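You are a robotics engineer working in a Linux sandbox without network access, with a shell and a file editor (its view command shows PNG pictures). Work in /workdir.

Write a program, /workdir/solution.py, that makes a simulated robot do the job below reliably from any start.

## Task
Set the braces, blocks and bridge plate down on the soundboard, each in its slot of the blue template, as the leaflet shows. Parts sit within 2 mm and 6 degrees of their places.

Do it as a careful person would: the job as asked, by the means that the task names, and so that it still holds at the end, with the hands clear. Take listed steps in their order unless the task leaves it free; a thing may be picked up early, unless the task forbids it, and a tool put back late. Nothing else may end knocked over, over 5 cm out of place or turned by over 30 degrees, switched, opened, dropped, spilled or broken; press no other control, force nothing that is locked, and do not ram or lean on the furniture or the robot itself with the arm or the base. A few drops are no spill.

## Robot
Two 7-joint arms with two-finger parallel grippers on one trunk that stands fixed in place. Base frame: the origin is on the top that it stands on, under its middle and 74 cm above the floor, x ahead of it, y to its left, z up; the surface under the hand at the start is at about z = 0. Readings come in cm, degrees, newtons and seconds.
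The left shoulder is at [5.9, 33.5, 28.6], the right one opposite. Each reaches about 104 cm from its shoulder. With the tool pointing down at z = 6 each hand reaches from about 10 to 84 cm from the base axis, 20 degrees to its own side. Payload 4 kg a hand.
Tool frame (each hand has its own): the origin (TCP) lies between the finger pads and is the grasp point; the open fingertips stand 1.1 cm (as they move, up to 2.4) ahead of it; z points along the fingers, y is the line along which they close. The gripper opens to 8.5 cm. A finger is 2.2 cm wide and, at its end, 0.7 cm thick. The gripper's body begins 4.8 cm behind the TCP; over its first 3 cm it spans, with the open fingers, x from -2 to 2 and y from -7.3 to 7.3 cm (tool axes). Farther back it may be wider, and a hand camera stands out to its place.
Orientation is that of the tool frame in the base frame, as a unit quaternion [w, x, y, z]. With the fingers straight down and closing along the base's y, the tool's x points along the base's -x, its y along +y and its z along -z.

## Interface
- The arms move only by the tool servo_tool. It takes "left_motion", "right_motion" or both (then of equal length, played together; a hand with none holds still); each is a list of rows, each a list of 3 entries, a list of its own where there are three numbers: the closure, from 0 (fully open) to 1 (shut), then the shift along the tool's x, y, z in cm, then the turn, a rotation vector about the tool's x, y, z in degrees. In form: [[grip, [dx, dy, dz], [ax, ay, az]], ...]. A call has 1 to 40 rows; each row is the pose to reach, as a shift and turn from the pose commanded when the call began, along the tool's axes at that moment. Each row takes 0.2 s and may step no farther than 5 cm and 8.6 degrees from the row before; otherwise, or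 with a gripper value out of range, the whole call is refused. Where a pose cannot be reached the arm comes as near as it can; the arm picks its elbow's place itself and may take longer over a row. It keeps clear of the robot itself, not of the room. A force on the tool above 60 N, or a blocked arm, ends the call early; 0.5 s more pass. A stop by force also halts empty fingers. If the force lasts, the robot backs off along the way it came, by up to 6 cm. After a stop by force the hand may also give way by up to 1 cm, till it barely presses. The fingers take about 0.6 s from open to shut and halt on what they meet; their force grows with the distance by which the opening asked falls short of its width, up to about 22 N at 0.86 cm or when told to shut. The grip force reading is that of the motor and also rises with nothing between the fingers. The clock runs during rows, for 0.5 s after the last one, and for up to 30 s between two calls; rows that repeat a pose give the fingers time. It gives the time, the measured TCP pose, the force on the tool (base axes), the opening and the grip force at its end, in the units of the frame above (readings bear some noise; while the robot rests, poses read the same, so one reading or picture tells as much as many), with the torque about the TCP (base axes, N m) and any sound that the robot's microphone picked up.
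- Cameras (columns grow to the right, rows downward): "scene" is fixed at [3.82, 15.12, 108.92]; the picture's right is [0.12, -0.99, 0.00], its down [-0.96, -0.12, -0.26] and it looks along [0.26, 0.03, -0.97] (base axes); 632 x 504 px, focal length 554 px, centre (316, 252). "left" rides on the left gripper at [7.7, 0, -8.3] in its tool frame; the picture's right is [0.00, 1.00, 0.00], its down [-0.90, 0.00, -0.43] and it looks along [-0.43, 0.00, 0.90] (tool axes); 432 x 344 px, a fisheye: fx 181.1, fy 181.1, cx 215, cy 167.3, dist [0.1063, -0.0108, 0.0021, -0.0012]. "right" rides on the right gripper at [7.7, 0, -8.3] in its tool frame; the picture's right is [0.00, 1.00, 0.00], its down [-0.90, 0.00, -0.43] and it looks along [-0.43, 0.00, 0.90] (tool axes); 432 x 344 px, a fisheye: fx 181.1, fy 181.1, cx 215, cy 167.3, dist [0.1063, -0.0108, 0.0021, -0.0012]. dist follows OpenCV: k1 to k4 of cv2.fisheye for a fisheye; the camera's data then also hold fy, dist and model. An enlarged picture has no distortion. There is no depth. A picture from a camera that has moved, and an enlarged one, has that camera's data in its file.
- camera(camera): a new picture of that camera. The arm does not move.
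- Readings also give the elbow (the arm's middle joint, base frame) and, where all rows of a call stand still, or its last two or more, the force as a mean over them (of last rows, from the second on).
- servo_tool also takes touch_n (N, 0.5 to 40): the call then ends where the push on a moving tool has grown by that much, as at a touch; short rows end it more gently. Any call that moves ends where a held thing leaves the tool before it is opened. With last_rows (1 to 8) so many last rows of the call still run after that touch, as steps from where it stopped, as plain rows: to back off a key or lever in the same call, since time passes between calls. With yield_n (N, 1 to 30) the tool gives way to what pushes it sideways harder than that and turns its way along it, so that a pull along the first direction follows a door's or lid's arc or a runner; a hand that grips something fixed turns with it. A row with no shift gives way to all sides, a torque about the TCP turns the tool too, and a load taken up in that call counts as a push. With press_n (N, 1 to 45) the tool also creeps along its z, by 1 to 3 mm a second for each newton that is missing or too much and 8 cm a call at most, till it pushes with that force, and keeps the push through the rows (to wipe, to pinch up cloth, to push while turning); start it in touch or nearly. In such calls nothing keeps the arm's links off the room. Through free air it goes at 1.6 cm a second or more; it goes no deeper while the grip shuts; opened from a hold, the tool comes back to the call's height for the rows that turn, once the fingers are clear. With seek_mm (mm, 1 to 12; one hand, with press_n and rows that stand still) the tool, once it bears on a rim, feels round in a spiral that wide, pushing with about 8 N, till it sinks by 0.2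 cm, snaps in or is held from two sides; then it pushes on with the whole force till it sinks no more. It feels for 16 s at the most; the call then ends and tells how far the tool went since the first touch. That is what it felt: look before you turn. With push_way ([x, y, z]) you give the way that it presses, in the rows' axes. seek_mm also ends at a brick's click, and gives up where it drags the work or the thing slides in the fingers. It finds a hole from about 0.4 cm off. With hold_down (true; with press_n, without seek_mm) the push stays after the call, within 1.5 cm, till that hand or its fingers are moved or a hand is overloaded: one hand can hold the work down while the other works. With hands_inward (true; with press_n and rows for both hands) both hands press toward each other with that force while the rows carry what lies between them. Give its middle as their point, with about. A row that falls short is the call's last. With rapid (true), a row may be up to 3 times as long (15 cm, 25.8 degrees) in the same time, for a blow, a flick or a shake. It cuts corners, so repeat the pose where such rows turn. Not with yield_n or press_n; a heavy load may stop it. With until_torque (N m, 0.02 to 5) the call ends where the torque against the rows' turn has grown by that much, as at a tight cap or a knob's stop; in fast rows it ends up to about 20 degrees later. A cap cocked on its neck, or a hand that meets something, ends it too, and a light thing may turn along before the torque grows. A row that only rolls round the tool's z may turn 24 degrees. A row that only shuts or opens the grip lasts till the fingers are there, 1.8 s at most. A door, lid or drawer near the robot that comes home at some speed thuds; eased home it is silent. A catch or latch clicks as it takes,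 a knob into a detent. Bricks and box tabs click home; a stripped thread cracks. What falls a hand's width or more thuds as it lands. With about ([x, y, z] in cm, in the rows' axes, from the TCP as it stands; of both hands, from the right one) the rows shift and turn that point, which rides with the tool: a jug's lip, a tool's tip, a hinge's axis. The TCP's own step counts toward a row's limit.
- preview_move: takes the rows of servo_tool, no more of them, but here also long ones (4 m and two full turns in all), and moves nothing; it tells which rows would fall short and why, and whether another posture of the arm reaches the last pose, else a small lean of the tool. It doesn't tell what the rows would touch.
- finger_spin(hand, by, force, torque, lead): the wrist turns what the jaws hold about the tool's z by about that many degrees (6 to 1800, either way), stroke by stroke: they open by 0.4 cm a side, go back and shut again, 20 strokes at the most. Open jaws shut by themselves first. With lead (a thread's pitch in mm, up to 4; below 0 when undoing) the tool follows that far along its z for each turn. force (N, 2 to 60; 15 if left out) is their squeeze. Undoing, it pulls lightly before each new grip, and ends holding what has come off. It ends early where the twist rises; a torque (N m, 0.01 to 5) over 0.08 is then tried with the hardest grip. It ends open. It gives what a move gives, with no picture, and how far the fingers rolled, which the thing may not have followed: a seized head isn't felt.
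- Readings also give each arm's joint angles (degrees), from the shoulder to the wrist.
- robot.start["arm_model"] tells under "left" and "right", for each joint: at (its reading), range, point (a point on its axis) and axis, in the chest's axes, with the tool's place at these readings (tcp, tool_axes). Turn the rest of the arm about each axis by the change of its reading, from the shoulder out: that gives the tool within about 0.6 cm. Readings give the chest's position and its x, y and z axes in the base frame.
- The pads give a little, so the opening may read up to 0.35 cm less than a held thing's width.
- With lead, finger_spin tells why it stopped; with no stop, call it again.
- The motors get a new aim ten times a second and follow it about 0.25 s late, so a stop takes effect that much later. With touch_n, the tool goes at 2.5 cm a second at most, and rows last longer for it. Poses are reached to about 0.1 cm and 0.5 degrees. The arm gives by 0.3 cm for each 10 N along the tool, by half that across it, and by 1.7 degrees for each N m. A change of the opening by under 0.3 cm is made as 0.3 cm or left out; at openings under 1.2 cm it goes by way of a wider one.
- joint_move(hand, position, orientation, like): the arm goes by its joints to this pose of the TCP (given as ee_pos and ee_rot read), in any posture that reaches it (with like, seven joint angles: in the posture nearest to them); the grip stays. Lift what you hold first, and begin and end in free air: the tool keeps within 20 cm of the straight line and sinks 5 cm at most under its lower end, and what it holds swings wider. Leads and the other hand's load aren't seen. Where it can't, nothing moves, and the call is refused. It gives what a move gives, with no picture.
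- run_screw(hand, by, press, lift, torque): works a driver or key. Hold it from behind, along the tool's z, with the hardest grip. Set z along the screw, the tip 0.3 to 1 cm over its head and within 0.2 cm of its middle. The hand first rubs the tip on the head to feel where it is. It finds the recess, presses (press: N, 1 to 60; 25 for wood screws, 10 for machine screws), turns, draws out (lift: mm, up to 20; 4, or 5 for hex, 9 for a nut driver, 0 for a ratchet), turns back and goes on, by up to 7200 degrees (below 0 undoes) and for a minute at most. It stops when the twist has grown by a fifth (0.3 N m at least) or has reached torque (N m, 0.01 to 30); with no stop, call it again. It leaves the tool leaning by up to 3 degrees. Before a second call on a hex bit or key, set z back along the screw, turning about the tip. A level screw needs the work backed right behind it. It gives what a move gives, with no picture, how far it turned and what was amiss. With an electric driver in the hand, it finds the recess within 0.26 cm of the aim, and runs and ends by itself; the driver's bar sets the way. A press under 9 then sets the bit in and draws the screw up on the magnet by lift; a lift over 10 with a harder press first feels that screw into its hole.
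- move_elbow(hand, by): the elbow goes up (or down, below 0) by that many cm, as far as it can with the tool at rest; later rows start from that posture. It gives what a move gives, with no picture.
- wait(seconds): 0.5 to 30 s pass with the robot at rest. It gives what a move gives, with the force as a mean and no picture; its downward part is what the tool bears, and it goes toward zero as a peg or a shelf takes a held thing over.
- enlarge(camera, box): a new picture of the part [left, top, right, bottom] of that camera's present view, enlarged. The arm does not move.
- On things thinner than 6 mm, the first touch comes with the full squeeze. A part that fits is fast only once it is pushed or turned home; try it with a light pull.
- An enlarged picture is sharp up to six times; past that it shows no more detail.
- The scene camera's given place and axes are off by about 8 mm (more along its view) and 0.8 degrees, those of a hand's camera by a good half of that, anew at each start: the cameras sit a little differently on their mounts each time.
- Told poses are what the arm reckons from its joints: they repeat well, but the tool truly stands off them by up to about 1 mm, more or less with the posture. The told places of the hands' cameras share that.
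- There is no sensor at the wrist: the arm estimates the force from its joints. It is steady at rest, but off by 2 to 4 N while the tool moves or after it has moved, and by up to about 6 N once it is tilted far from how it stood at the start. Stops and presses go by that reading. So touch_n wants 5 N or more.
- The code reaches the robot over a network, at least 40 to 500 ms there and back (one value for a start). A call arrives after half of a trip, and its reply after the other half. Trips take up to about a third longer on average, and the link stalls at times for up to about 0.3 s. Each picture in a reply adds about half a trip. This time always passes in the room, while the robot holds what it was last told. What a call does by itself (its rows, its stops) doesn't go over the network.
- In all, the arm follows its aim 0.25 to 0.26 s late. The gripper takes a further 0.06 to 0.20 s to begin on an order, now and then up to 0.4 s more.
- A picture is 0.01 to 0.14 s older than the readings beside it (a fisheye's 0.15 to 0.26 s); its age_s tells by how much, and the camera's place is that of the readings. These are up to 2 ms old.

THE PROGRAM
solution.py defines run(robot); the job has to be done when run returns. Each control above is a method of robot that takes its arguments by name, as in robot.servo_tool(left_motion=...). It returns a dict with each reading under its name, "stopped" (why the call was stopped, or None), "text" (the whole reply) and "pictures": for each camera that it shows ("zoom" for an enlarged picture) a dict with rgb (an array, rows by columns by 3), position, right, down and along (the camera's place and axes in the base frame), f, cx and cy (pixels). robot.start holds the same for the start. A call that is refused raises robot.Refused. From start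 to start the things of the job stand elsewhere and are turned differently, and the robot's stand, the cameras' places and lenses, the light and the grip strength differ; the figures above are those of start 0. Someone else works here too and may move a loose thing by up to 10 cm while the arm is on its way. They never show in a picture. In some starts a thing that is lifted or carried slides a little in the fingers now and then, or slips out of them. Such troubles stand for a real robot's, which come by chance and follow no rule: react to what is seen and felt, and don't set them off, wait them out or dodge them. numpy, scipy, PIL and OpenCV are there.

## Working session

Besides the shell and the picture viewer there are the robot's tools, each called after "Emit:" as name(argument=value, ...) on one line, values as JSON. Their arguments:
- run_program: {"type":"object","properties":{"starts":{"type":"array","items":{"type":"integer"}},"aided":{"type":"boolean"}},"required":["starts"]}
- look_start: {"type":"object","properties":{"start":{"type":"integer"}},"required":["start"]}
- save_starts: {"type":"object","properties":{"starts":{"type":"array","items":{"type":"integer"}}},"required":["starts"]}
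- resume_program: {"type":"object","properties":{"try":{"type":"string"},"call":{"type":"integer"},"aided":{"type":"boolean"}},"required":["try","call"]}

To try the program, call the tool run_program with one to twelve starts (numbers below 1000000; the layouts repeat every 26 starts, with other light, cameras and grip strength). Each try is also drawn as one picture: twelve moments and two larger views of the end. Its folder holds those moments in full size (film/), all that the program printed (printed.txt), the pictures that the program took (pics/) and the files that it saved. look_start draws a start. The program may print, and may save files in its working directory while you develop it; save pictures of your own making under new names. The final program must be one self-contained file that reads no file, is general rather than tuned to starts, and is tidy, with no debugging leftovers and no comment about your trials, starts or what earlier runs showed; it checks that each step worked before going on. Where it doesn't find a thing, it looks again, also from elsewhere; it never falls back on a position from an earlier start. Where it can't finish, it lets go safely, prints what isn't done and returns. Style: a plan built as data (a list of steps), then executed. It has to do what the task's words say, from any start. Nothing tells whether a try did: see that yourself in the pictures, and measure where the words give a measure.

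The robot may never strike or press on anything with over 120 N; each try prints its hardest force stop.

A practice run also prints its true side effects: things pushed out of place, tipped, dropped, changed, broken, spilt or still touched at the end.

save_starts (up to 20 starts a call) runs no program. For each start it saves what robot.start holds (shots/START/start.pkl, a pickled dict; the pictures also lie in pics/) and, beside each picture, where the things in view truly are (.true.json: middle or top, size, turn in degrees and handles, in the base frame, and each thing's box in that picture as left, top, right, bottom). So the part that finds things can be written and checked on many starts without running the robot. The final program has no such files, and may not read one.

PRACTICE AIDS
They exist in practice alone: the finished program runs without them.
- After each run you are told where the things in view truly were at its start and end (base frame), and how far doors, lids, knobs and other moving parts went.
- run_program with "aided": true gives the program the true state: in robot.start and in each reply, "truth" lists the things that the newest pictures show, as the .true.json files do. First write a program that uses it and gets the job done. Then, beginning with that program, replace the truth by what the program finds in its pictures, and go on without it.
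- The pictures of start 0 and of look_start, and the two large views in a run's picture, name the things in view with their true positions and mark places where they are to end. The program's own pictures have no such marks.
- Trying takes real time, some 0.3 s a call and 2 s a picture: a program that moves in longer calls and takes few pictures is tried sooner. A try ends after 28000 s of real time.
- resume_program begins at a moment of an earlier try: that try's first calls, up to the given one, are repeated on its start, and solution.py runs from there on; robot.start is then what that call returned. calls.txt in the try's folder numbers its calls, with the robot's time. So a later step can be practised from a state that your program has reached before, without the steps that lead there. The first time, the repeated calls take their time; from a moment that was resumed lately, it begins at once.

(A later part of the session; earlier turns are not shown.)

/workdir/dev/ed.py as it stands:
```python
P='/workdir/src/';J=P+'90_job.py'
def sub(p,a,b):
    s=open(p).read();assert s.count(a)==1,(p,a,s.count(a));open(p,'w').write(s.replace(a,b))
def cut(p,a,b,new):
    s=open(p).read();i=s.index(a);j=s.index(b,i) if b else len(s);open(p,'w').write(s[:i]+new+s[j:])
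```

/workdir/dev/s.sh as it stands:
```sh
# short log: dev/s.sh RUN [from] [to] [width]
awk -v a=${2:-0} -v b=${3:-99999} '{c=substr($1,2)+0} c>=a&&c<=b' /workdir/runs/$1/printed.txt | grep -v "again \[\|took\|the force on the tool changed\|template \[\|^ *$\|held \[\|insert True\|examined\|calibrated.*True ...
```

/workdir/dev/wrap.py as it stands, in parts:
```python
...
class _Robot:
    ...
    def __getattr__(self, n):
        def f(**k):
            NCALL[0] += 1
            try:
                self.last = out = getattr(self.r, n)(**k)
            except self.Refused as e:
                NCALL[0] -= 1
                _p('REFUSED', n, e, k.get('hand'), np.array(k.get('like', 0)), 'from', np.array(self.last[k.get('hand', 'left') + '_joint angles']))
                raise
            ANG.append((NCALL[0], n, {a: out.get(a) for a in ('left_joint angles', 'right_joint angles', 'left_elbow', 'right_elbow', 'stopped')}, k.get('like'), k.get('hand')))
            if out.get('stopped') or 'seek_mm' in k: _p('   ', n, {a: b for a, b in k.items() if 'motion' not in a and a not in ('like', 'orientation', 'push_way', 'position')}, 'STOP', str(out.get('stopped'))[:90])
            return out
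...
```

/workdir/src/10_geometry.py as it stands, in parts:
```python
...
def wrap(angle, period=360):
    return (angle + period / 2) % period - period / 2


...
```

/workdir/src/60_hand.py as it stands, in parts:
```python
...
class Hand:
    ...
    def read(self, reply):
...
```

```bash
cd /workdir; cat src/70_* src/80_*
```

```text
# ---------------------------------------------------------------- choosing a grasp

SWIVELS = (0, 30, -30, 60, -60, 90, -90)
PITCHES = (0, 12, -12, 22, -22, 32, 42, 52, 62, 68)
ROLLS = (0, 12, -12, 22, -22, 30, -30)
ELBOW_ROOM = 8  # the elbow wanders while the tool goes straight
PLAYS = ((1.4, 0.3), (1.0, 0.15), (0.7, 0))  # how much wider than a part the fingers open, with that gap outside


def tool_turn(yaw, pitch=0, roll=0):
    """Fingers down, the camera on the side facing away from `yaw`; with pitch above 0 it is on top."""
    return flat(0, 0, 0, yaw) @ POINTING_DOWN @ pose(turn=(0, pitch, 0)) @ pose(turn=(roll, 0, 0))


@dataclass(eq=False)
class Grasp:
    tool: np.ndarray     # in the part's frame, as the fingers close
    holding: np.ndarray  # the same once it is lifted: slanting pads tip the part till it lies flat on them
    width: float
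    cost: float = 0
    exact: bool = False  # by the sides and without tipping it: good enough to go straight to the slot


def finger_pose(turn, width, height, shift):
    """The tool's pose that has the fingertips at that height, closing along y at x = shift."""
    tip = tip_reach(width)
    tips = move(turn, [(x * PAD_WIDTH / 2, y * width / 2, tip) for x in (-1, 1) for y in (-1, 1)])
    bearing = move(turn, (-np.clip(2 * turn[2, 0], -0.7, 0.7), 0, tip))
    return shifted(turn, (shift - bearing[0], -bearing[1], height - tips[:, 2].min()))


@functools.cache
def grasps_of(stance):
    """The ways to take a part in that stance, the plainest first."""
    shape, (length, width, height) = stance.shape, stance.size
    farthest = np.abs(shape.corners[-4:, 0]).min() - (0.4 if shape.pale else 1.2)
    shifts = [0] + [way * shift for shift in ((0.5,) if length < 5.5 else (1.5, 3, 5, 7.5)) if shift <= farthest
                    for way in (1, -1)]
    tip_height = shape.tip_height if stance.standing else max(0.12, height / 2 - 0.7)
    ways = [(0, width, tip_height, shift, abs(shift) / 2) for shift in shifts]
    if length < FULL_OPENING - 2:
        ends = stance.frame[1, 3] - 0.3 * np.sign(stance.frame[1, 3]) if shape.pale else 0
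        ways += [(90, length, 0.12 if shape.pale else tip_height, ends + shift, 3 + abs(shift))
                 for shift in ((0, 0.65, -0.65) if stance.standing else (0,))]
    grasps = []
    for (across, span, low, shift, cost), yaw, pitch, roll in itertools.product(ways, (0, 180), PITCHES, ROLLS):
        if roll and (across or not stance.standing):
            continue
        tool, holding = (inv(stance.frame) @ flat(0, 0, 0, across)
                         @ finger_pose(tool_turn(yaw, pitch, slant), span, tips, shift)
                         for slant, tips in ((roll, low - span / 2 * np.sin(np.radians(abs(roll)))), (0, low)))
        end = local(holding, (np.sign(move(holding, LENS)[0]) * length / 2, 0, 0.5))
        end_unseen = not across and unit(end - LENS) @ LENS_AXIS < np.cos(np.radians(48))
        cost += abs(pitch) / (10 if pitch > 0 else 6) + abs(roll) / 3 + 2 * end_unseen
        grasps.append(Grasp(tool, holding, span, cost, stance.standing and not (across or roll)))
    return sorted(grasps, key=lambda grasp: grasp.cost)


@dataclass
class Reach:
    """How a hand gets down to a part: from `hover`, in the posture `angles`, with that opening."""
    part: Part
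    tool: np.ndarray
    hover: np.ndarray
    angles: np.ndarray
    opening: float


def plan_approach(room, hand, part, tool, hover, opening):
    """How the arm gets straight from `hover` to `tool`, clear of the furniture; or None."""
    for swivel in SWIVELS:
        near = hand.chain.posture(tool, swivel)
        far = None if near is None else hand.chain.follow(hover, near)
        if far is not None and hand.chain.slack(far) > 2:
            postures = [near, (near + far) / 2, far]
            body = hand.chain.body(postures, hand_shape(round(opening, 1))).reshape(-1, 4)
            elbows = as_spheres(hand.chain.forward(postures)[1][:, 3])
            if room.gap_to_furniture(body) > 0 and room.gap_to_furniture(elbows) > ELBOW_ROOM:
                return Reach(part, tool, hover, far, opening)
    return None


def plan_reach(room, hand, part, holding, width, drop=0):
    """How the hand can take or leave the part where it is given, if need be `drop` higher; or None."""
    tool = part.frame @ holding
    tool = raised(tool, np.clip(0.1 - lowest(placed(tool, hand_shape(round(width, 1)))), 0, drop))
    for play, gap in PLAYS:
        spheres = placed(tool, hand_shape(round(width + play + 2 * gap, 1)))
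        if room.gap_to_things(spheres, skip=part) > 0 and room.gap_to_furniture(spheres) > 0:
            rise = HOVER_FLOOR - lowest(placed(tool, loaded_hand(width + play, part.shape, inv(holding))))
            return plan_approach(room, hand, part, tool, raised(tool, rise), width + play)
    return None


@dataclass
class Transfer:
    """A part's way from where it is to its slot, to another place, or into the other hand."""
    hand: Hand
    grasp: Grasp
    pick: Reach
    put: Reach
    to_slot: bool = False
    relay: "Transfer" = None  # its further way in the other hand

    def is_free(self, room):
        riding = loaded_hand(self.grasp.width, self.pick.part.shape, inv(self.grasp.holding))
        return (room.route(self.hand, self.pick.angles, self.put.angles, riding) is not None
                and (self.relay is None or self.relay.is_free(room)))


def offers(hands, grasps):
    """Pairs of hand and grasp in tiers of equal merit, the best first."""
    pairs = sorted(((grasp.cost + 2.5 * rank, hand, grasp) for rank, hand in enumerate(hands) for grasp in grasps),
                   key=lambda pair: pair[0])
    return [[pair[1:] for pair in tier] for _, tier in itertools.groupby(pairs, key=lambda pair: pair[0])]


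def is_ready(part):
    """Whether a part stands level on the table, or the plate on its rest, so that its height is known."""
    heights = (0, REST_SIZE[2]) if part.shape is PLATE else (0,)
    return part.stance.standing and part.foot[2, 2] > 0.9999 and np.isclose(part.foot[2, 3], heights).any()


def seatings(room, hands, part, seat):
    """Yields, in tiers of equal merit, each hand and grasp that can put the part into the seat, and how."""
    seat = raised(seat, max(0, SLOT_DEPTH + 0.1 - part.shape.tip_height))  # as deep as the fingertips let it
    ends = [Part(standing(part.shape), seat @ turn) for turn in (pose(), HALF_TURN)[:1 + part.shape.reversible]]
    for tier in offers(hands, [grasp for grasp in grasps_of(standing(part.shape)) if grasp.exact]):
        yield [(hand, grasp, put) for (hand, grasp), end in itertools.product(tier, ends)
               if (put := plan_reach(room.without(part), hand, end, grasp.holding, grasp.width))]


def plan_setting(room, hands, part, seat):
    """Yields the transfers that take the part straight to its seat, the best first."""
    for tier in seatings(room, hands, part, seat) if is_ready(part) else []:
        transfers = [Transfer(hand, grasp, pick, put, to_slot=True) for hand, grasp, put in tier
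                     if (pick := plan_reach(room, hand, part, grasp.tool, grasp.width))]
        yield from sorted(transfers, key=lambda way: abs(way.pick.angles - way.put.angles).max()
                          + abs(way.pick.angles - way.hand.angles).max() / 2)


def free_places(room, size, near):
    """Yields poses on bare table at which a thing of that size would stand clear, the roomy and near ones first."""
    spots, end = room.bare_spots(), (size[0] / 2, 0, 0)
    spots = spots[np.argsort(np.linalg.norm(spots - near, axis=1))][:250]
    for (gap, furniture_gap), spot, yaw in itertools.product(((2.4, 6), (1.0, 4)), spots, range(0, 360, 30)):
        spheres = placed(flat(*spot, yaw), beads(end, np.negative(end), gap + size[1] / 2, 1.0))
        if room.is_bare(spheres) and room.gap_to_boxes(spheres) > 0 and room.gap_to_furniture(spheres) > furniture_gap:
            yield flat(*spot, yaw)


def plan_puts(room, hand, part, holding, width, places):
    """Yields the ways to leave a held part at one of the places: standing if the grasp allows, else as it lay."""
    for stance in dict.fromkeys((standing(part.shape), part.stance)):
        if (stance.frame @ holding)[2, 2] < -0.3:
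            ends = (replace(part, stance=stance, foot=place) for place in places)
            yield from filter(None, (plan_reach(room, hand, end, holding, width, drop=0.3) for end in ends))


def plan_standing(room, hand, part, grasp, places):
    """How the hand can stand the part at one of the places with that grasp; or None."""
    upright = replace(part, stance=standing(part.shape))
    return next(plan_puts(room.without(part), hand, upright, grasp.holding, grasp.width, places), None)


def meetings(giver, giving, taking):
    """Yields poses of a part in the air at which the hands that have these two grasps lean to their own sides."""
    ways = giving.holding[:3, 2], taking.holding[:3, 2]
    up, left = -unit(ways[0] + ways[1]), unit(ways[1] - ways[0]) * np.sign(giver.chain.shoulder[1])
    level = inv(from_axes((giving.holding[:3, 3] + taking.holding[:3, 3]) / 2, [np.cross(left, up), left, up]))
    for z, x, y, yaw in itertools.product((13, 19), (30, 23, 37), (8, -8), (0, 25, -25)):
        yield flat(x, y, z, yaw) @ level


def plan_handover(room, giver, giving, pick, places):
    """The transfer in which the other hand takes a fallen part over and stands it at one of the places; or None."""
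    def apart(taking):
        shapes = [[placed(grasp.holding @ pose((0, 0, -back)), hand_shape(round(grasp.width + 1, 1)))
                   for back in (0, 0.7, 1.5, 3)] for grasp in (giving, taking)]
        return all(gaps_to_spheres(np.vstack(a), b[0]).min() > 0.3 for a, b in (shapes, shapes[::-1]))

    def reach(hand, grasp, part):
        tool = part.frame @ grasp.holding
        hover = tool @ pose((0, 0, -9))
        spheres = placed(tool, loaded_hand(grasp.width, part.shape, inv(grasp.holding)))
        return lowest(spheres) > HOVER_FLOOR and plan_approach(room, hand, part, tool, hover, grasp.width + 1)

    taker, upright = room.other(giver), standing(pick.part.shape)
    for taking in itertools.islice(filter(apart, grasps_of(upright)[:150]), 4):
        put = plan_standing(room, taker, pick.part, taking, places)
        for frame in meetings(giver, giving, taking) if put else []:
            aloft = replace(pick.part, stance=upright, foot=frame)
            if (give := reach(giver, giving, aloft)) and (take := reach(taker, taking, aloft)):
                return Transfer(giver, giving, pick, give, relay=Transfer(taker, taking, take, put))
    return None


def plan_moves(room, hands, part, places):
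    """Yields the transfers that stand the part at one of the places."""
    places = list(itertools.islice(places, 60))
    picks = ((hand, grasp, pick) for hand, grasp in itertools.chain(*offers(hands, grasps_of(part.stance)))
             if (pick := plan_reach(room, hand, part, grasp.tool, grasp.width)))
    for hand, grasp, pick in itertools.islice(picks, 40):
        if put := plan_standing(room, hand, part, grasp, places):
            yield Transfer(hand, grasp, pick, put)
        elif not part.stance.standing and (handover := plan_handover(room, hand, grasp, pick, places)):
            yield handover


def plan_staging(room, hands, part, seat):
    """Yields the transfers that stand the part at a free place from which it can go to the seat."""
    def leads_on(place):
        return any(plan_reach(others, hand, Part(standing(part.shape), place), grasp.tool, grasp.width)
                   for hand, grasp, _ in onward)

    others = room.without(part)
    onward = list(itertools.islice(itertools.chain.from_iterable(seatings(room, hands, part, seat)), 6))
    places = free_places(others, part.shape.size, (part.middle + seat[:3, 3]) / 2)
    return plan_moves(room, hands, part, filter(leads_on, places)) if onward else []


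def plan_drag(room, hand, part):
    """How the shut fingertips get onto a part, and the shift to where most grasps would fit; or None."""
    def choice(shift):
        moved = replace(part, foot=shifted(part.foot, shift))
        edges = as_spheres(move(raised(moved.frame, 0.2), part.shape.edge_points))
        return others.gap_to_boxes(edges) > 0 and sum(
            bool(plan_reach(others, hand, others.rested(moved), grasp.tool, grasp.width)) for grasp in grasps)

    others, grasps = room.without(part), grasps_of(part.stance)[:60:3] + grasps_of(part.stance)[60::40]
    shift = max((move(flat(0, 0, 0, way), (far, 0, 0)) for far in (1, 1.8) for way in range(0, 360, 30)), key=choice)
    on_top = (inv(part.stance.frame) @ finger_pose(tool_turn(yaw, pitch), 0, part.stance.size[2] + 0.3, 0)
              for pitch in (0, 22, -22, 42, 62) for yaw in (0, 180, 90, 270))
    reach = next(filter(None, (plan_reach(room, hand, part, tool, 0) for tool in on_top)), None)
    return (reach, shift) if reach and choice(shift) else None


def gap_of(part, other):
    """How far the other part is from the middle of this one."""
    return gaps_to_box(as_spheres(part.middle), other.foot, other.stance.size)[0]


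def lies_on(other, part):
    reach = other.foot[:3, 0] * other.stance.size[0] / 2
    touching = gaps_to_box(beads(other.middle - reach, other.middle + reach, 0, 0.3), part.foot,
                           part.stance.size + (0, 0, 5)).min() < 0
    return touching and other.middle[2] > part.middle[2] - 0.1 and other.shape is not WIDE_BRACE


def plan_clearing(room, hands, other, part):
    """Yields the transfers that take the other part well away from this one."""
    places = free_places(room.without(other), other.shape.size, other.middle)
    return plan_moves(room, hands, other, (place for place in places
                                           if gap_of(part, Part(standing(other.shape), place)) > 10))


# ---------------------------------------------------------------- moving about and looking

def around(points, radius):
    """The corners of a level square round each point."""
    return (np.reshape(points, (-1, 1, 3)) + rectangle(2 * radius, 2 * radius, 0)).reshape(-1, 3)


def side_offsets(part, sides):
    """Where a camera may stand, from the part, to see it from those sides."""
    return [part.foot[:3, :3] @ (x, side * y, z) for x, y, z in ((0, 17, 19), (9, 17, 20), (-9, 17, 20), (0, 15, 26))
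            for side in sides]


class Worker:
    """Moves the arms through the room and keeps what is known of it up to date."""

    def __init__(self, robot):
        self.hands = [Hand(robot, name) for name in ("left", "right")]
        template = self.find_template(robot)
        self.room = Room(self.hands, template, Walls([hand.overview for hand in self.hands], template))
        self.able = []       # the hands whose cameras are calibrated
        self.hints = []      # the points of each thing that showed but could not be made out
        self.suspect = None  # where a part was lost

    def find_template(self, robot):
        """The template's rough pose, from the hands' cameras or else from the fixed one."""
        for _ in range(3):
            template = spot_template([hand.overview for hand in self.hands])
            if template is None:
                picture = robot.camera(camera="scene")["pictures"]["scene"]
                template = spot_template([View(picture, Camera(picture), pose(picture["position"] - LENS))])
            if template is not None:
                return template
            for hand in self.hands:
                hand.look_round()
        raise Trouble("the template is not to be seen")

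    def travel(self, hand, angles, goal=None):
        """Takes the arm to a posture, with an idle other one out of the way. Returns whether there was a free way."""
        other = self.room.other(hand)
        if angles is not PARKING and other.load is None:
            self.park(other)
        goal = hand.chain.forward(angles)[0] if goal is None else goal
        for _ in range(4):
            stops = self.room.route(hand, hand.angles, angles, hand.riding, other.angles)
            if stops is None:
                break
            if all(hand.swing(stop, goal if stop is angles else hand.chain.forward(stop)[0]) for stop in stops):
                return True
        return False

    def park(self, hand):
        if abs(hand.angles - PARKING).max() > 15 and not self.travel(hand, PARKING):
            raise Trouble(f"the {hand.name} arm has no free way to its rest")

    def look(self, hand, points):
        view = hand.look(points)
        other = self.room.other(hand)
        view.hidden = view.behind(np.vstack([
            self.room.fixed, hand.chain.body(hand.angles, hand_shape(round(hand.opening, 1)))[0],
            other.chain.body(other.angles, HAND_ROUGHLY)[0]]))
        view.hidden[[0, -1]] = view.hidden[:, [0, -1]] = 1
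        return view

    def viewpoints(self, hand, target, eyes, yaws):
        """Yields postures that put the camera at one of the eyes, with the target in plain sight."""
        for pitch, swivel, eye in itertools.product((0, 20, -20, 40), SWIVELS[:3], eyes):
            if gaps_to_spheres(beads(eye, target + 2 * unit(eye - target), 0, 1), self.room.fixed).min() < 0:
                continue
            goals = [pose(eye) @ tool_turn(yaw, pitch) @ pose(-LENS) for yaw in yaws]
            askew = [np.linalg.norm((hand.pixels(goal, target) - (215, 110)) / (110, 65)) for goal in goals]
            postures = [hand.chain.posture(goal, swivel) for goal, off in zip(goals, askew) if off < 1]
            postures = [angles for angles in postures
                        if angles is not None and self.room.gap_in_travel(hand, angles, hand.riding) > 0.5]
            if postures:
                yield min(postures, key=lambda angles: abs(angles - hand.angles).max())

    def face(self, target, offsets, hands=None, yaws=range(0, 360, 30)):
        """Takes a camera to one of the offsets from the target, the earlier the better. Returns its hand, or None."""
        for hand in hands or self.hands_for(target):
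            for angles in itertools.islice(self.viewpoints(hand, target, [target + way for way in offsets], yaws), 3):
                if self.travel(hand, angles):
                    return hand
        return None

    def hands_for(self, point):
        """The hands with a calibrated camera, the handier for that place first."""
        return sorted(self.able, key=lambda hand: np.linalg.norm(point - hand.chain.shoulder)
                      + 25 * (abs(hand.angles - PARKING).max() < 15))

    def calibrate(self, hand, turned):
        """Finds how the hand's camera sits, from views of the template that are turned against each other."""
        room, views = self.room, []
        inward = heading(hand.chain.shoulder - room.template[:3, 3])
        offsets = [(0, 0, 26)] + [move(flat(0, 0, 0, inward + way), (9, 0, 25)) for way in (180, 0, 90, -90)]
        for turn, x, y in ((-135, -6, 0), (-45, 5, 3), (45, -6, 0), (135, 5, -3)):
            target = move(room.template, (x, y, 0))
            if self.face(target, offsets, [hand], [inward + turned + turn + by for by in (0, 20, -20)]):
                views.append(self.look(hand, around(target, 20)))
        template = calibrate(views, room.template, [part.corners for part in room.parts]) if len(views) > 1 else None
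        if template is not None:
            self.able.append(hand)
            room.template, room.walls = template, Walls([each.overview for each in self.hands], template)
            for view in views:
                self.note(view)

    def review(self, wood, part):
        """Checks a known part against the wood that a view shows. Returns whether the view casts doubt on it."""
        room, view = self.room, wood.view
        others = room.without(part)
        wood = wood.without(grown(view.cover([other.corners for other in others.parts]), 2))
        expected = cv2.countNonZero(view.cover([part.corners]) & wood.clear)
        if not view.sees_well(part.middle) or expected < 150 or wood.in_sight(part).mean() < 0.4:
            return False
        patch = wood.at(part)
        if len(patch.pixels) < 0.2 * expected or len(patch.rim) < 12:
            room.loose.remove(part)
            return False
        fitted = patch.fitted(part, others.rested)
        if patch.match(fitted) < 0.5:
            return True
        part.foot = fitted.foot
        return False

    def discover(self, patch, doubted):
        """Adds the part that a patch shows, in place of the doubted ones that it overlaps."""
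        room = self.room
        part = patch.recognised(room.without(*doubted).rested)
        if part:
            room.loose = [old for old in room.loose if old not in doubted or not patch.overlap(old)] + [part]
            if part.shape is PLATE and room.rests is None:
                room.rests = [raised(part.foot, -REST_SIZE[2])]
        return part

    def note(self, view):
        """Brings the list of loose parts up to date with a view. Returns the parts that it casts doubt on."""
        room = self.room
        pale, dark = woods(view, room.template)
        doubted = [part for part in list(room.loose) if self.review(pale if part.shape.pale else dark, part)]
        for wood, bridging in itertools.product((dark, pale), (3, 1)):
            known = grown(view.cover([part.corners for part in room.parts if part not in doubted]), 2)
            rests = view.cover([move(foot, cuboid(*np.add(REST_SIZE, 0.8))) for foot in room.rests or []])
            for patch in wood.without(known).pieces(bridging):
                spot = view.on_plane(patch.pixels.mean(axis=0), 1)
                if (room.walls.gaps(as_spheres(spot))[0] > 0.6 and rests[patch.mask > 0].mean() < 0.85
                        and not (view.sees_well(spot) and self.discover(patch, doubted))
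                        and bridging == 1 and 0.8 < len(patch.pixels) * view.grain(spot) ** 2 < 80):
                    self.hints.append(view.on_plane(patch.pixels[::10], 1))
        colours = view.colours(view.project(TABLE_GRID))
        table = is_wood(colours) & (abs(paleness(colours)) < 0.02) | ~view.spared(known, TABLE_GRID)
        room.bare |= table & view.spared(view.hidden, TABLE_GRID) & ~BOARD.under(local(room.template, TABLE_GRID))
        return [part for part in doubted if part in room.loose]

    def missing(self):
        """The lengths of the parts that are still to be set and have not been seen."""
        return (Counter(step.shape.size[0] for step in PLAN if step not in self.room.seated)
                - Counter(part.shape.size[0] for part in self.room.loose))

    def examine(self, spot, earlier_eyes):
        """Looks at a place from a new side, if possible with nothing fixed in front of it or behind it."""
        def crowding(offset):
            sight = np.linspace(np.r_[spot + offset, 0], np.r_[spot + (0, 0, 1), 5], 25)
            return -min(0, gaps_to_spheres(sight, self.room.fixed).min())

        offsets = [(0, 0, 30)] + [move(flat(0, 0, 0, way), (aside, 0, 27))
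                                  for aside in (11, 19) for way in range(0, 360, 45)]
        offsets = [offset for offset in offsets if all(np.linalg.norm(spot + offset - eye) > 10 for eye in earlier_eyes)]
        hand = self.face(spot, sorted(offsets, key=crowding)[:7])
        if hand:
            earlier = len(self.hints)
            self.note(self.look(hand, around(spot, 18)))
            for hint in self.hints[earlier:]:
                if np.linalg.norm(hint - spot, axis=1).min() < 5:
                    self.note(self.look(hand, around(hint, 3)))
            earlier_eyes.append(move(hand.tool, LENS))

    def search(self, found):
        """Looks at what has not been made out, and twice over the table, till found() holds or all is seen."""
        room, near, visits, eyes = self.room, self.suspect, [], []
        grid = [move(room.template, (x, y, -TEMPLATE_TOP)) for x in range(-45, 28, 18) for y in range(-27, 28, 18)]
        grid = [spot for spot in grid if room.walls.gaps(as_spheres(spot))[0] > 0] * 2
        self.hints += [] if near is None else [near * (1, 1, 0) + [(0, 0, 1)]]
        while not found():
            middle = np.mean([part.middle for part in room.loose] or [room.template[:3, 3]], axis=0)
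            hinted = [hint.mean(axis=0) for hint in self.hints]
            spots = [(spot, 0) for spot in hinted if room.gap_to_parts(spot) > 1] + [(spot, 14) for spot in grid]
            repeats = [sum(np.linalg.norm(spot - visit) < 5 for visit in visits) for spot, _ in spots]
            costs = [toll + 25 * count + np.linalg.norm(spot - (middle if near is None else near)) if count < 2
                     else np.inf for (spot, toll), count in zip(spots, repeats)]
            if min(costs) == np.inf:
                return False
            spot = spots[np.argmin(costs)][0]
            self.examine(spot, eyes if repeats[np.argmin(costs)] else [])
            visits.append(spot)
            eyes += [move(hand.tool, LENS) for hand in self.hands]
        self.hints, self.suspect = [], None
        return True

    def confirm(self, view, part):
        """Measures a part anew, as far as the view shows it."""
        before = part.foot
        doubted = self.note(view)
        distance, angle = gap_between(before, part.foot)
        if part in doubted:
            raise self.lost(part, f"the {part.shape.name} does not look as it did")
        if part not in self.room.loose or distance > 1.5 or angle > 20:
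            raise Trouble(f"the {part.shape.name} is not where it was", near=part.middle)

    def lost(self, part, why):
        """Forgets where a part is, so that it is looked for anew. Returns the trouble."""
        self.room.loose.remove(part)
        return Trouble(why, near=part.middle)

    def find_notch(self, part):
        """Looks at a cross brace from the side to learn which of the two it is and which way it faces."""
        marks = move(part.frame, [(-NOTCH_X, 0, 0.9), (NOTCH_X, 0, 0.9)])
        offsets = [offset for offset in side_offsets(part, (1, -1)) if self.room.gap_to_boxes(
            np.vstack([beads(mark, part.middle + offset, 0.3, 0.3) for mark in marks]), skip=part) > 0]
        while hand := self.face(part.middle, offsets):
            view = self.look(hand, around(part.corners[:4], 2))
            self.confirm(view, part)
            options = [Part(standing(shape), part.foot @ turn, True)
                       for shape in (WIDE_BRACE, SLIM_BRACE) for turn in (pose(), HALF_TURN)]
            options.sort(key=lambda option: notch_evidence(view, option))
            best, second = (notch_evidence(view, option) for option in options[:-3:-1])
            if best > max(0.025, 1.5 * second):
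                self.room.loose[self.room.loose.index(part)] = options[-1]
                return
            offsets = [offset for offset in offsets if np.linalg.norm(part.middle + offset - view.eye[:3, 3]) > 4]
        raise Trouble("the notch of a cross brace does not show")
```

```bash
cd /workdir; cat src/90_*
```

```text
# ---------------------------------------------------------------- the job

VIEW_HEIGHT = 2.0  # of a held part over the template while both are measured: clear of the seated braces
SUNK = 0.15        # over its seat, a part counts as in its slot
ATTEMPTS = 14      # transfers that a step may take

PECKS = [move(flat(0, 0, 0, 137.5 * turn), (0.035 * turn ** 0.5, 0, 0)) for turn in range(45)]  # an even spread

# The slim brace's way from the lap joint into its slot: x, y and z of its notch, the dip of its long end, its yaw.
INTO_SLOT = [
    (0, 0, 0.55, 0, 0), (0.12, 0, 0.55, 0.4, 0),                                      # the long end dips,
    (0.12, 0, 0.55, 1.0, 1.3), (0.12, 0, 0.55, 1.4, -1.5), (0.12, 0, 0.55, 1.8, 1.5),  # sways into the slot
    (0.12, 0, 0.55, 2.1, -0.8), (-0.2, 0, 0.55, 2.1, 0),                              # and butts on its end;
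    (-0.2, 0.12, 0.35, 1.4, 0.4), (-0.2, -0.12, 0.2, 0.8, -0.4), (-0.2, 0.12, 0.08, 0.3, 0.4),  # the rest follows
    (0, 0, 0, 0, 0)]


def about_notch(x, y, z, dip=0, yaw=0):
    return pose((x + NOTCH_X, y, z), (0, -dip, yaw)) @ pose((-NOTCH_X, 0, 0))


CIRCLING = [move(flat(0, 0, 0, 1440 * share), (0.3 * np.sin(np.pi * share), 0, 0)) for share in np.linspace(0, 1, 37)]


class Job(Worker):
    """Carries out the plan."""

    def __init__(self, robot):
        super().__init__(robot)
        self.attempts = Counter()  # by step, and by step, hand and grasp
        self.unsure = False        # a transfer went wrong, and may have disturbed the seated parts

    def take(self, hand, part, grasp):
        """Measures the part twice more on the way down, grips it and lifts it."""
        for height in (2.5, 0):
            self.confirm(self.look(hand, around(part.corners, 4)), part)
            reach = plan_reach(self.room, hand, part, grasp.tool, grasp.width)
            if reach is None:
                raise Trouble(f"there is no room for the fingers at the {part.shape.name}")
            if abs(reach.opening - hand.asked) > 0.1:
                hand.set_opening(reach.opening)
            hand.over(reach.tool)
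            if not hand.slide(raised(reach.tool, height), touch_n=7):
                raise self.lost(part, f"the fingers met something at the {part.shape.name}")
        hand.settle(reach.tool)
        if not hand.grip(grasp.width):
            hand.release(reach.opening)
            if part.shape is PLATE:
                self.room.rests = []
            raise self.lost(part, f"the fingers missed the {part.shape.name}")
        self.room.loose.remove(part)
        miss = (inv(part.frame @ grasp.tool) @ hand.tool)[:3, 3]
        hand.load, hand.held = part, inv(grasp.holding @ pose(miss * (1, 0, 1)))
        hand.rise()

    def set_down(self, hand, reach):
        """Leaves the held part on the table."""
        if not self.travel(hand, reach.angles, reach.hover):
            raise Trouble(f"there is no free way for the {hand.load.shape.name}")
        hand.slide(raised(reach.tool, 1.8))
        hand.slide(raised(reach.tool, -0.6), stride=0.25, touch_n=5)
        hand.release(reach.opening)
        self.room.loose.append(reach.part)
        hand.rise()

    def hand_over(self, giver, give, relay):
        """Passes the held part to the other hand, which sets it down."""
        taker, take = relay.hand, relay.pick
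        taker.set_opening(take.opening)
        if not (self.travel(giver, give.angles, give.hover) and giver.slide(give.tool)
                and self.travel(taker, take.angles, take.hover)):
            raise Trouble("the hands cannot get together")
        try:
            tool = giver.tool @ giver.held @ relay.grasp.holding
            if taker.slide(tool, touch_n=7) and taker.grip(relay.grasp.width):
                taker.load, taker.held = take.part, inv(relay.grasp.holding)
                giver.release(give.opening)
        finally:
            for hand, reach in ((taker, take), (giver, give)):
                if hand.load is None:
                    hand.set_opening(reach.opening)
                    hand.slide(reach.hover)
        if taker.load is None:
            raise Trouble(f"the other hand missed the {take.part.shape.name}")
        self.set_down(taker, relay.put)

    def showing_places(self, hand, seat):
        """Poses of the tool beside the seat at which the slot's end and the held part's would show, the best first."""
        room, shape, lens = self.room, hand.load.shape, local(hand.held, LENS)
        side = np.sign(lens[0])
        end = shape.corners[side * shape.corners[:, 0] > 0]
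        end = np.vstack([end + (side * out, 0, 0) for out in (0, 0.3, 0.6)])

        def flaws(frame):
            behind = ground_behind(move(frame, lens), move(frame, end))
            blue = BLUE.under(behind) & (gaps_to_spheres(as_spheres(move(room.template, behind)), room.fixed) > 0.3)
            crowding = max(0, 2 - room.gap_to_furniture(as_spheres(move(room.template @ frame, shape.corners))))
            return 10 * (1 - blue.mean()) + 2 * crowding + np.linalg.norm(local(seat, frame[:3, 3])[:2] + (side * 1.5, 0))

        frames = [raised(seat, VIEW_HEIGHT - seat[2, 3]) @ pose((x, way * (y + shape.size[1]), 0))
                  for x in (0, 1.5, -1.5, 3, -3) for y in (0.6, 1.2, 2) for way in (1, -1)]
        return [room.template @ frame @ inv(hand.held) for frame in sorted(frames, key=flaws)]

    def show(self, hand, tool, angles):
        """Brings the held part to a showing place, in a posture like `angles`. Returns whether it could."""
        hover = raised(tool, HOVER_FLOOR - lowest(placed(tool, hand.riding)))
        postures = [hand.chain.follow(goal, angles) for goal in (tool, hover)]
        if any(posture is None or hand.chain.slack(posture) < 1 for posture in postures):
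            return False
        spheres = hand.chain.body(postures, hand.riding).reshape(-1, 4)
        if self.room.gap_to_furniture(spheres) < -0.3 or self.room.gap_to_things(spheres) < 0:
            return False
        hand.rise()
        return self.travel(hand, postures[1], hover) and hand.slide(tool)

    def line_up(self, hand, reach):
        """Measures the held part and the template in one view. Returns the tool's pose that seats the part."""
        room, shape = self.room, hand.load.shape
        seat = inv(room.template) @ reach.part.frame
        reached = (tool for tool in self.showing_places(hand, seat) if self.show(hand, tool, reach.angles))
        for tool in itertools.islice(reached, 3):
            view = self.look(hand, around(move(tool @ hand.held, shape.corners[:4]), 4 if shape.pale else 5.5))
            held = Part(standing(shape), hand.tool @ hand.held)
            template = fit_template(view, room.template, [part.corners for part in room.parts + [held]])
            if template is not None:
                higher = template[2, 3] - TEMPLATE_TOP
                frame = fit_held(view, raised(held.frame, higher), shape)
                if frame is not None:
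                    hand.held = inv(hand.tool) @ raised(frame, -higher)
                    return template @ seat @ inv(frame) @ hand.tool
        raise Trouble(f"the {shape.name} cannot be lined up with its slot")

    def join(self, hand, goal):
        """Works the slim brace into the lap joint and its slot. Returns whether it may be let go."""
        def tool(*station):
            return goal @ hand.held @ about_notch(*station) @ inv(hand.held)

        def passes(spot, edge):
            low = tool(*spot, edge - 0.3)
            hand.slide(low, stride=0.3)
            return hand.tool[2, 3] - low[2, 3] < 0.14

        def peck(spots, edges):
            """Taps at one spot after the other till the brace gets past the edges at those heights."""
            for spot in spots:
                high = tool(*spot, 1.9)
                hand.play([raised(hand.aim, high[2, 3] - hand.aim[2, 3])] * 2 + [high])
                if all(passes(spot, edge) for edge in edges):
                    return spot
            raise Trouble("the cross braces do not go together")

        aside = 0.3 * np.sign(inv(hand.held)[0, 3] - NOTCH_X)  # so that only the other's notch lets it pass
        hand.settle(tool(aside, 0, 1.9))
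        _, across = peck([(aside, x) for x, _, _ in PECKS], edges=[1.55])
        x, y = peck([(x, across + 0.6 * y) for x, y, _ in PECKS], edges=[1.55, 0.8])
        stations = np.add(INTO_SLOT, (x, y / 2, 0, 0, 0))
        hand.play([tool(*row) for a, b in zip(stations, stations[1:]) for row in np.linspace(a, b, 5)[1:]])
        return self.press(hand, goal) < SLOT_DEPTH

    def press(self, hand, goal):
        """Lowers the held part till it bears. Returns how far it then is over its seat."""
        hand.slide(raised(goal, -0.3), stride=0.25, touch_n=5)
        if hand.tool[2, 3] - goal[2, 3] > SUNK:
            hand.slide(goal, stride=0.1, touch_n=7)
        return hand.tool[2, 3] - goal[2, 3]

    def insert(self, hand, goal):
        """Lowers the held part and feels for the slot. Returns whether it sank in."""
        hand.over(goal)
        if hand.load.shape is SLIM_BRACE:
            return self.join(hand, goal)
        hand.settle(raised(goal, 0.8))
        height = self.press(hand, goal)
        for _ in range(2):
            if height > SUNK:
                hand.play([hand.aim], press_n=6, seek_mm=2, push_way=(-hand.tool[2, :3]).tolist())
                height = hand.tool[2, 3] - goal[2, 3]
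        return height <= SUNK

    def seat(self, hand, step, reach):
        """Sets the held part into its slot and lets go. One that slips out right over the slot may well fall in."""
        goal = self.line_up(hand, reach)
        with contextlib.suppress(Slip):
            if not self.insert(hand, goal):
                raise Trouble(f"the {step.shape.name} does not go into its slot")
        hand.release(reach.opening)
        self.room.seated[step] = Part(standing(step.shape), self.room.template @ step.seat)
        hand.rise()

    def judge(self, view, steps):
        """Whether the view shows the parts of these steps in their seats; None for one that it cannot tell of."""
        room = self.room
        template = fit_template(view, room.template, [part.corners for part in room.parts])
        return [None if template is None else shows_seated(
            view, template, step, [part.corners for part in room.parts if part is not room.seated[step]])
            for step in steps]

    def verdicts(self, step, side):
        """Whether each end of a part shows in its seat, as seen from one side."""
        part, length = self.room.seated[step], step.shape.size[0]
        hand = self.face(part.middle, side_offsets(part, [side]))
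        spots = [move(part.frame, (x, 0, 0)) for x in ([0] if length < 11 else [-length / 4, length / 4])]
        return [self.judge(self.look(hand, around(spot, 7)), [step])[0] for spot in spots if hand]

    def sits(self, step):
        """Looks at a part from one side, and from the other if it is flat or in doubt."""
        verdicts = self.verdicts(step, 1)
        if step.shape is PLATE or not verdicts or not all(verdicts):
            verdicts += self.verdicts(step, -1)
        return verdicts.count(False) <= (step.shape is not PLATE and verdicts.count(True) > 1)

    def rub(self, hand, reach, shifts):
        """Presses the shut fingertips on a part and takes it through the level shifts. Returns whether it could."""
        hand.set_opening(0)
        if not self.travel(hand, reach.angles, reach.hover):
            return False
        hand.slide(raised(reach.tool, 1.2))
        hand.slide(raised(reach.tool, -0.8), stride=0.25, touch_n=5)
        hand.play([shifted(hand.aim, shift) for shift in shifts], press_n=6, push_way=(-hand.tool[2, :3]).tolist())
        hand.rise()
        return True

    def drag(self, part):
        """Drags a part that cannot be taken to where it has more room, and has it looked for anew."""
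        for hand in self.hands_for(part.middle):
            reach, shift = plan_drag(self.room, hand, part) or (None, None)
            if reach and self.rub(hand, reach, np.linspace((0, 0, 0), shift, 12)):
                self.unsure = True
                raise self.lost(part, f"the {part.shape.name} had to be dragged clear")
        raise Trouble(f"there is no way to take the {part.shape.name}")

    def unseat(self, step):
        """Counts a step's part as loose again, and looks where it is."""
        part = self.room.seated.pop(step)
        self.examine(part.middle, [])
        if step.shape.size[0] in self.missing():
            self.room.loose.append(part)

    def check(self, hand, step, reach):
        """Makes sure that a part sits in its slot."""
        if not (self.sits(step) or step.shape is PLATE and self.rub(hand, reach, CIRCLING) and self.sits(step)):
            self.unseat(step)
            raise Trouble(f"the {step.shape.name} does not sit in its slot")

    def inspect(self):
        """Looks over all the seated parts once more, and closely at the doubtful ones. Returns whether all sit."""
        room, steps, verdicts = self.room, list(self.room.seated), []
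        for turn in (0, 90) if steps else ():
            offsets = [move(flat(0, 0, 0, turn + way), (17, 0, 27)) for way in (200, 20, 170, -10)]
            if hand := self.face(room.template[:3, 3], offsets):
                verdicts.append(self.judge(self.look(hand, around(room.template[:3, 3], 17)), steps))
        shown = [step for step, *seen in zip(steps, *verdicts) if any(seen) and False not in seen]
        out = [step for step in steps if step not in shown and not self.sits(step)]
        for step in out:
            print(f"Trouble: the {step.shape.name} has come out of its slot.")
            self.unseat(step)
        self.unsure = False
        return not out

    def candidates(self, step):
        """The loose parts that a step could use, the nearest to its slot first."""
        room, seat = self.room, self.room.template @ step.seat
        while True:
            parts = [part for part in room.loose if part.shape.size[0] == step.shape.size[0]]
            fitting = [part for part in parts if not step.shape.notch_z or part.facing_known and part.shape is step.shape]
            unknown = [part for part in parts if not part.facing_known]
            if fitting or not any(map(is_ready, unknown)):
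                return sorted(fitting or unknown, key=lambda part: np.linalg.norm(part.middle - seat[:3, 3]))
            self.find_notch(next(filter(is_ready, unknown)))

    def transfers(self, step):
        """Yields ways to get on with a step: its part goes to the seat or to a better place, or another one yields."""
        def clearing(others):
            for other in others:
                yield from itertools.islice(plan_clearing(room, self.hands_for(other.middle), other, parts[0]), 3)

        room, seat, parts = self.room, self.room.template @ step.seat, self.candidates(step)
        others = sorted(room.without(parts[0]).loose, key=lambda other: gap_of(parts[0], other))
        yield from clearing(other for other in others if lies_on(other, parts[0]))
        for part in parts:
            yield from itertools.islice(plan_setting(room, self.hands_for(part.middle), part, seat), 4)
        for part in parts[:2]:
            yield from itertools.islice(plan_staging(room, self.hands_for(part.middle), part, seat), 6)
        yield from clearing(other for other in others[:3] if gap_of(parts[0], other) < 7)

    def advance(self, step):
        """Makes one transfer toward a step."""
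        for transfer in self.transfers(step):
            hand = transfer.hand
            if self.attempts[step, hand, transfer.grasp] > 1 or not transfer.is_free(self.room):
                continue
            hand.set_opening(transfer.pick.opening)
            if self.travel(hand, transfer.pick.angles, transfer.pick.hover):
                self.attempts[step, hand, transfer.grasp] += 1
                self.take(hand, transfer.pick.part, transfer.grasp)
                self.unsure = True
                if transfer.to_slot:
                    self.seat(hand, step, transfer.put)
                    self.check(hand, step, transfer.put)
                elif transfer.relay:
                    self.hand_over(hand, transfer.put, transfer.relay)
                else:
                    self.set_down(hand, transfer.put)
                self.unsure = False
                return
        self.drag(self.candidates(step)[0])

    def put_away(self, hand):
        """Sets the held part down at a free place, else where it came from, else right below."""
        room, part = self.room, hand.load
        places = list(itertools.islice(free_places(room, part.shape.size, hand.tool[:3, 3]), 400)) + [part.foot]
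        for reach in itertools.islice(plan_puts(room, hand, part, inv(hand.held), hand.span, places), 12):
            if room.route(hand, hand.angles, reach.angles, hand.riding):
                self.set_down(hand, reach)
                return
        hand.slide(raised(hand.aim, -hand.aim[2, 3]), touch_n=5)
        hand.release(hand.span + 1)
        self.hints.append(hand.tool[None, :3, 3])
        hand.rise()

    def recover(self):
        """Gets both hands up, and empty."""
        for hand in self.hands:
            hand.rise()
            if hand.load is not None:
                self.put_away(hand)

    def persist(self, action, attempts):
        """Repeats an action till it reports that it is done, recovering from troubles. Returns whether it did."""
        for _ in range(attempts):
            try:
                self.recover()
                if action():
                    return True
            except Trouble as trouble:
                print(f"Trouble: {trouble}.")
                self.suspect = trouble.near
        return False

    def get_bearings(self):
        """Calibrates the cameras and looks for all the parts. Returns whether a hand can be used."""
        for turned, hand in itertools.product((0, 45), self.hands[::-1]):
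            if hand not in self.able:
                self.calibrate(hand, turned)
        if self.able:
            self.search(lambda: not self.missing())
        return bool(self.able)

    def undone(self):
        return [step for step in PLAN if step not in self.room.seated]

    def do(self, step):
        """Carries out a step of the plan. Returns whether its part sits in the slot."""
        while step not in self.room.seated and self.attempts[step] < ATTEMPTS:
            self.attempts[step] += 1
            if self.search(lambda: step.shape.size[0] not in self.missing()):
                self.advance(step)
            else:
                self.attempts[step] += ATTEMPTS // 2
        return step in self.room.seated

    def work(self):
        """Goes through the open steps in order. Returns whether it is at an end: all done, or a step given up."""
        if self.unsure:
            self.inspect()
        return not all(self.do(step) for step in self.undone()) or self.inspect()

    def withdraw(self):
        for hand in self.hands:
            self.park(hand)
        return True


def run(robot):
    try:
        job = Job(robot)
    except Trouble as trouble:
        print(f"Nothing is done: {trouble}.")
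        return
    if job.persist(job.get_bearings, 3):
        job.persist(job.work, 3 * ATTEMPTS)
    job.persist(job.withdraw, 4)
    undone = [step.shape.name for step in job.undone()]
    print("Not done: " + ", ".join(undone) if undone else "All parts sit in their slots.")
```

```bash
cd /workdir; python3 - <<'E'
exec(open('/workdir/dev/ed.py').read())
sub('/workdir/dev/wrap.py',"np.array(self.last[k.get('hand', 'left') + '_joint angles']))","np.array(self.last.get(k.get('hand', 'left') + '_joint angles', 0)))")
E
sh dev/s.sh 031_start17 | head -90
```

```text
[69 43s] BENCH DROP bridge plate [39.58 42.22  9.59]
[71 44s] Trouble: the bridge plate slipped out of the fingers.
[74 45s]    discovered bridge plate [39.73 41.75  0.8 ] 18.2 0.73
[94 53s]     joint_move {'hand': 'left'} STOP stopped (left hand): the held thing left the tool
[94 53s] Trouble: the bridge plate slipped out of the fingers.
[198 112s]    discovered tail block [34.3  10.19  1.85] -175.1 0.68
[204 117s]    discovered bridge plate [36.89  9.78  1.85] -0.6 0.76
[225 131s] set down bridge plate [17.  6.  0.] 90.0
[262 152s]    seated? [None]
[279 164s] BENCH DROP short brace [41.19 -4.33 10.3 ]
[281 164s] Trouble: the short brace slipped out of the fingers.
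[300 174s]    discovered short brace [41.43 -5.55  1.85] 86.3 0.85
[356 208s] BENCH DROP short brace [ 4.85 24.1  10.11]
[358 209s] Trouble: the short brace slipped out of the fingers.
[361 211s]    discovered short brace [ 5.46 24.69  0.  ] 58.6 0.73
[368 219s] REFUSED joint_move it found no way there; nothing moved right [ 94.49  40.86   0.    88.45  10.62  41.41 136.67] f
[368 219s] REFUSED joint_move it found no way there; nothing moved right [ 94.49  40.86   0.    88.45  10.62  41.41 136.67] f
[414 252s] BENCH DROP short brace [41.54  7.94 14.4 ]
[416 253s] Trouble: the short brace slipped out of the fingers.
[420 257s]    overview ?++
[424 259s]    overview +?+
[429 262s]    discovered short brace FALLEN1 [41.19  9.56  1.85] 159.4 0.95
[490 296s]    seated? [False_]
[494 298s]    seated? [False_]
[503 302s] Trouble: the short brace does not sit in its slot.
[506 303s]    overview ?++-
[510 306s]    overview +?+-
[514 308s]    seated? [False_]
[517 309s]    seated? [False_]
[517 309s] Trouble: the short brace has come out of its slot.
[537 319s] Trouble: the fingers met something at the short brace.
[584 338s]    discovered short brace FALLEN1 [40.95 -0.05  1.85] -50.5 0.97
[603 346s]    grip missed: 0.00 for 1.30
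[604 346s] Trouble: the fingers missed the short brace.
[643 364s]    discovered short brace FALLEN1 [40.77 -0.27  1.85] -48.3 0.92
[674 382s] set down short brace [35. 21.  0.] 0.0
[679 387s]      {}  4 (left hand): the held thing left the tool
[679 387s] Trouble: the short brace slipped out of the fingers.
[683 389s]    overview ?++
[687 391s]    overview +?+
[691 393s]    discovered short brace [34.99 21.18  0.  ] 178.5 0.76
[724 415s]      SEEK: it sank and bears again, or is held from two sides; the comm
[740 422s] Trouble: the fingers met something at the short brace.
[751 427s]    discovered short brace FALLEN1 [42.77  3.54  1.85] 113.6 0.77
[762 433s] Trouble: there is no room for the fingers at the short brace.
[771 437s] Trouble: the short brace does not look as it did.
[802 451s]    discovered short brace [42.64  3.65  1.85] 118.9 0.76
[808 454s] Trouble: the short brace does not look as it did.
[816 457s]    discovered short brace [42.59  3.64  1.85] 118.3 0.75
[822 460s] Trouble: the short brace does not look as it did.
[835 465s]    discovered short brace [42.62  3.69  1.85] 116.4 0.69
[842 469s] Trouble: the short brace does not look as it did.
[850 473s]    discovered short brace [42.78  3.61  1.85] 113.0 0.75
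[856 475s] Trouble: the short brace does not look as it did.
[864 478s]    discovered short brace [42.92  3.71  1.85] 106.4 0.90
[871 483s] Trouble: the short brace does not look as it did.
[884 488s]    discovered short brace [41.37 -5.63  1.85] 82.6 0.80
[898 495s]    discovered short brace [42.63  3.5   1.85] 122.4 0.69
[902 497s] Trouble: the short brace does not look as it did.
[910 501s]    discovered short brace [42.62  3.56  1.85] 121.2 0.75
[917 505s] Trouble: the short brace does not look as it did.
[925 508s]    discovered short brace [42.74  3.69  1.85] 110.1 0.74
[933 512s] Trouble: the short brace does not look as it did.
[941 515s]    discovered short brace [42.73  3.6   1.85] 116.5 0.80
[948 519s] Trouble: the short brace does not look as it did.
[961 525s]    discovered short brace [42.61  3.57  1.85] 119.8 0.69
[967 528s] Trouble: the short brace does not look as it did.
[969 530s] Not done: short brace, short brace, short brace, wide cross brace, slim cross brace, long tone bar, short tone bar
[969 530s] end
```

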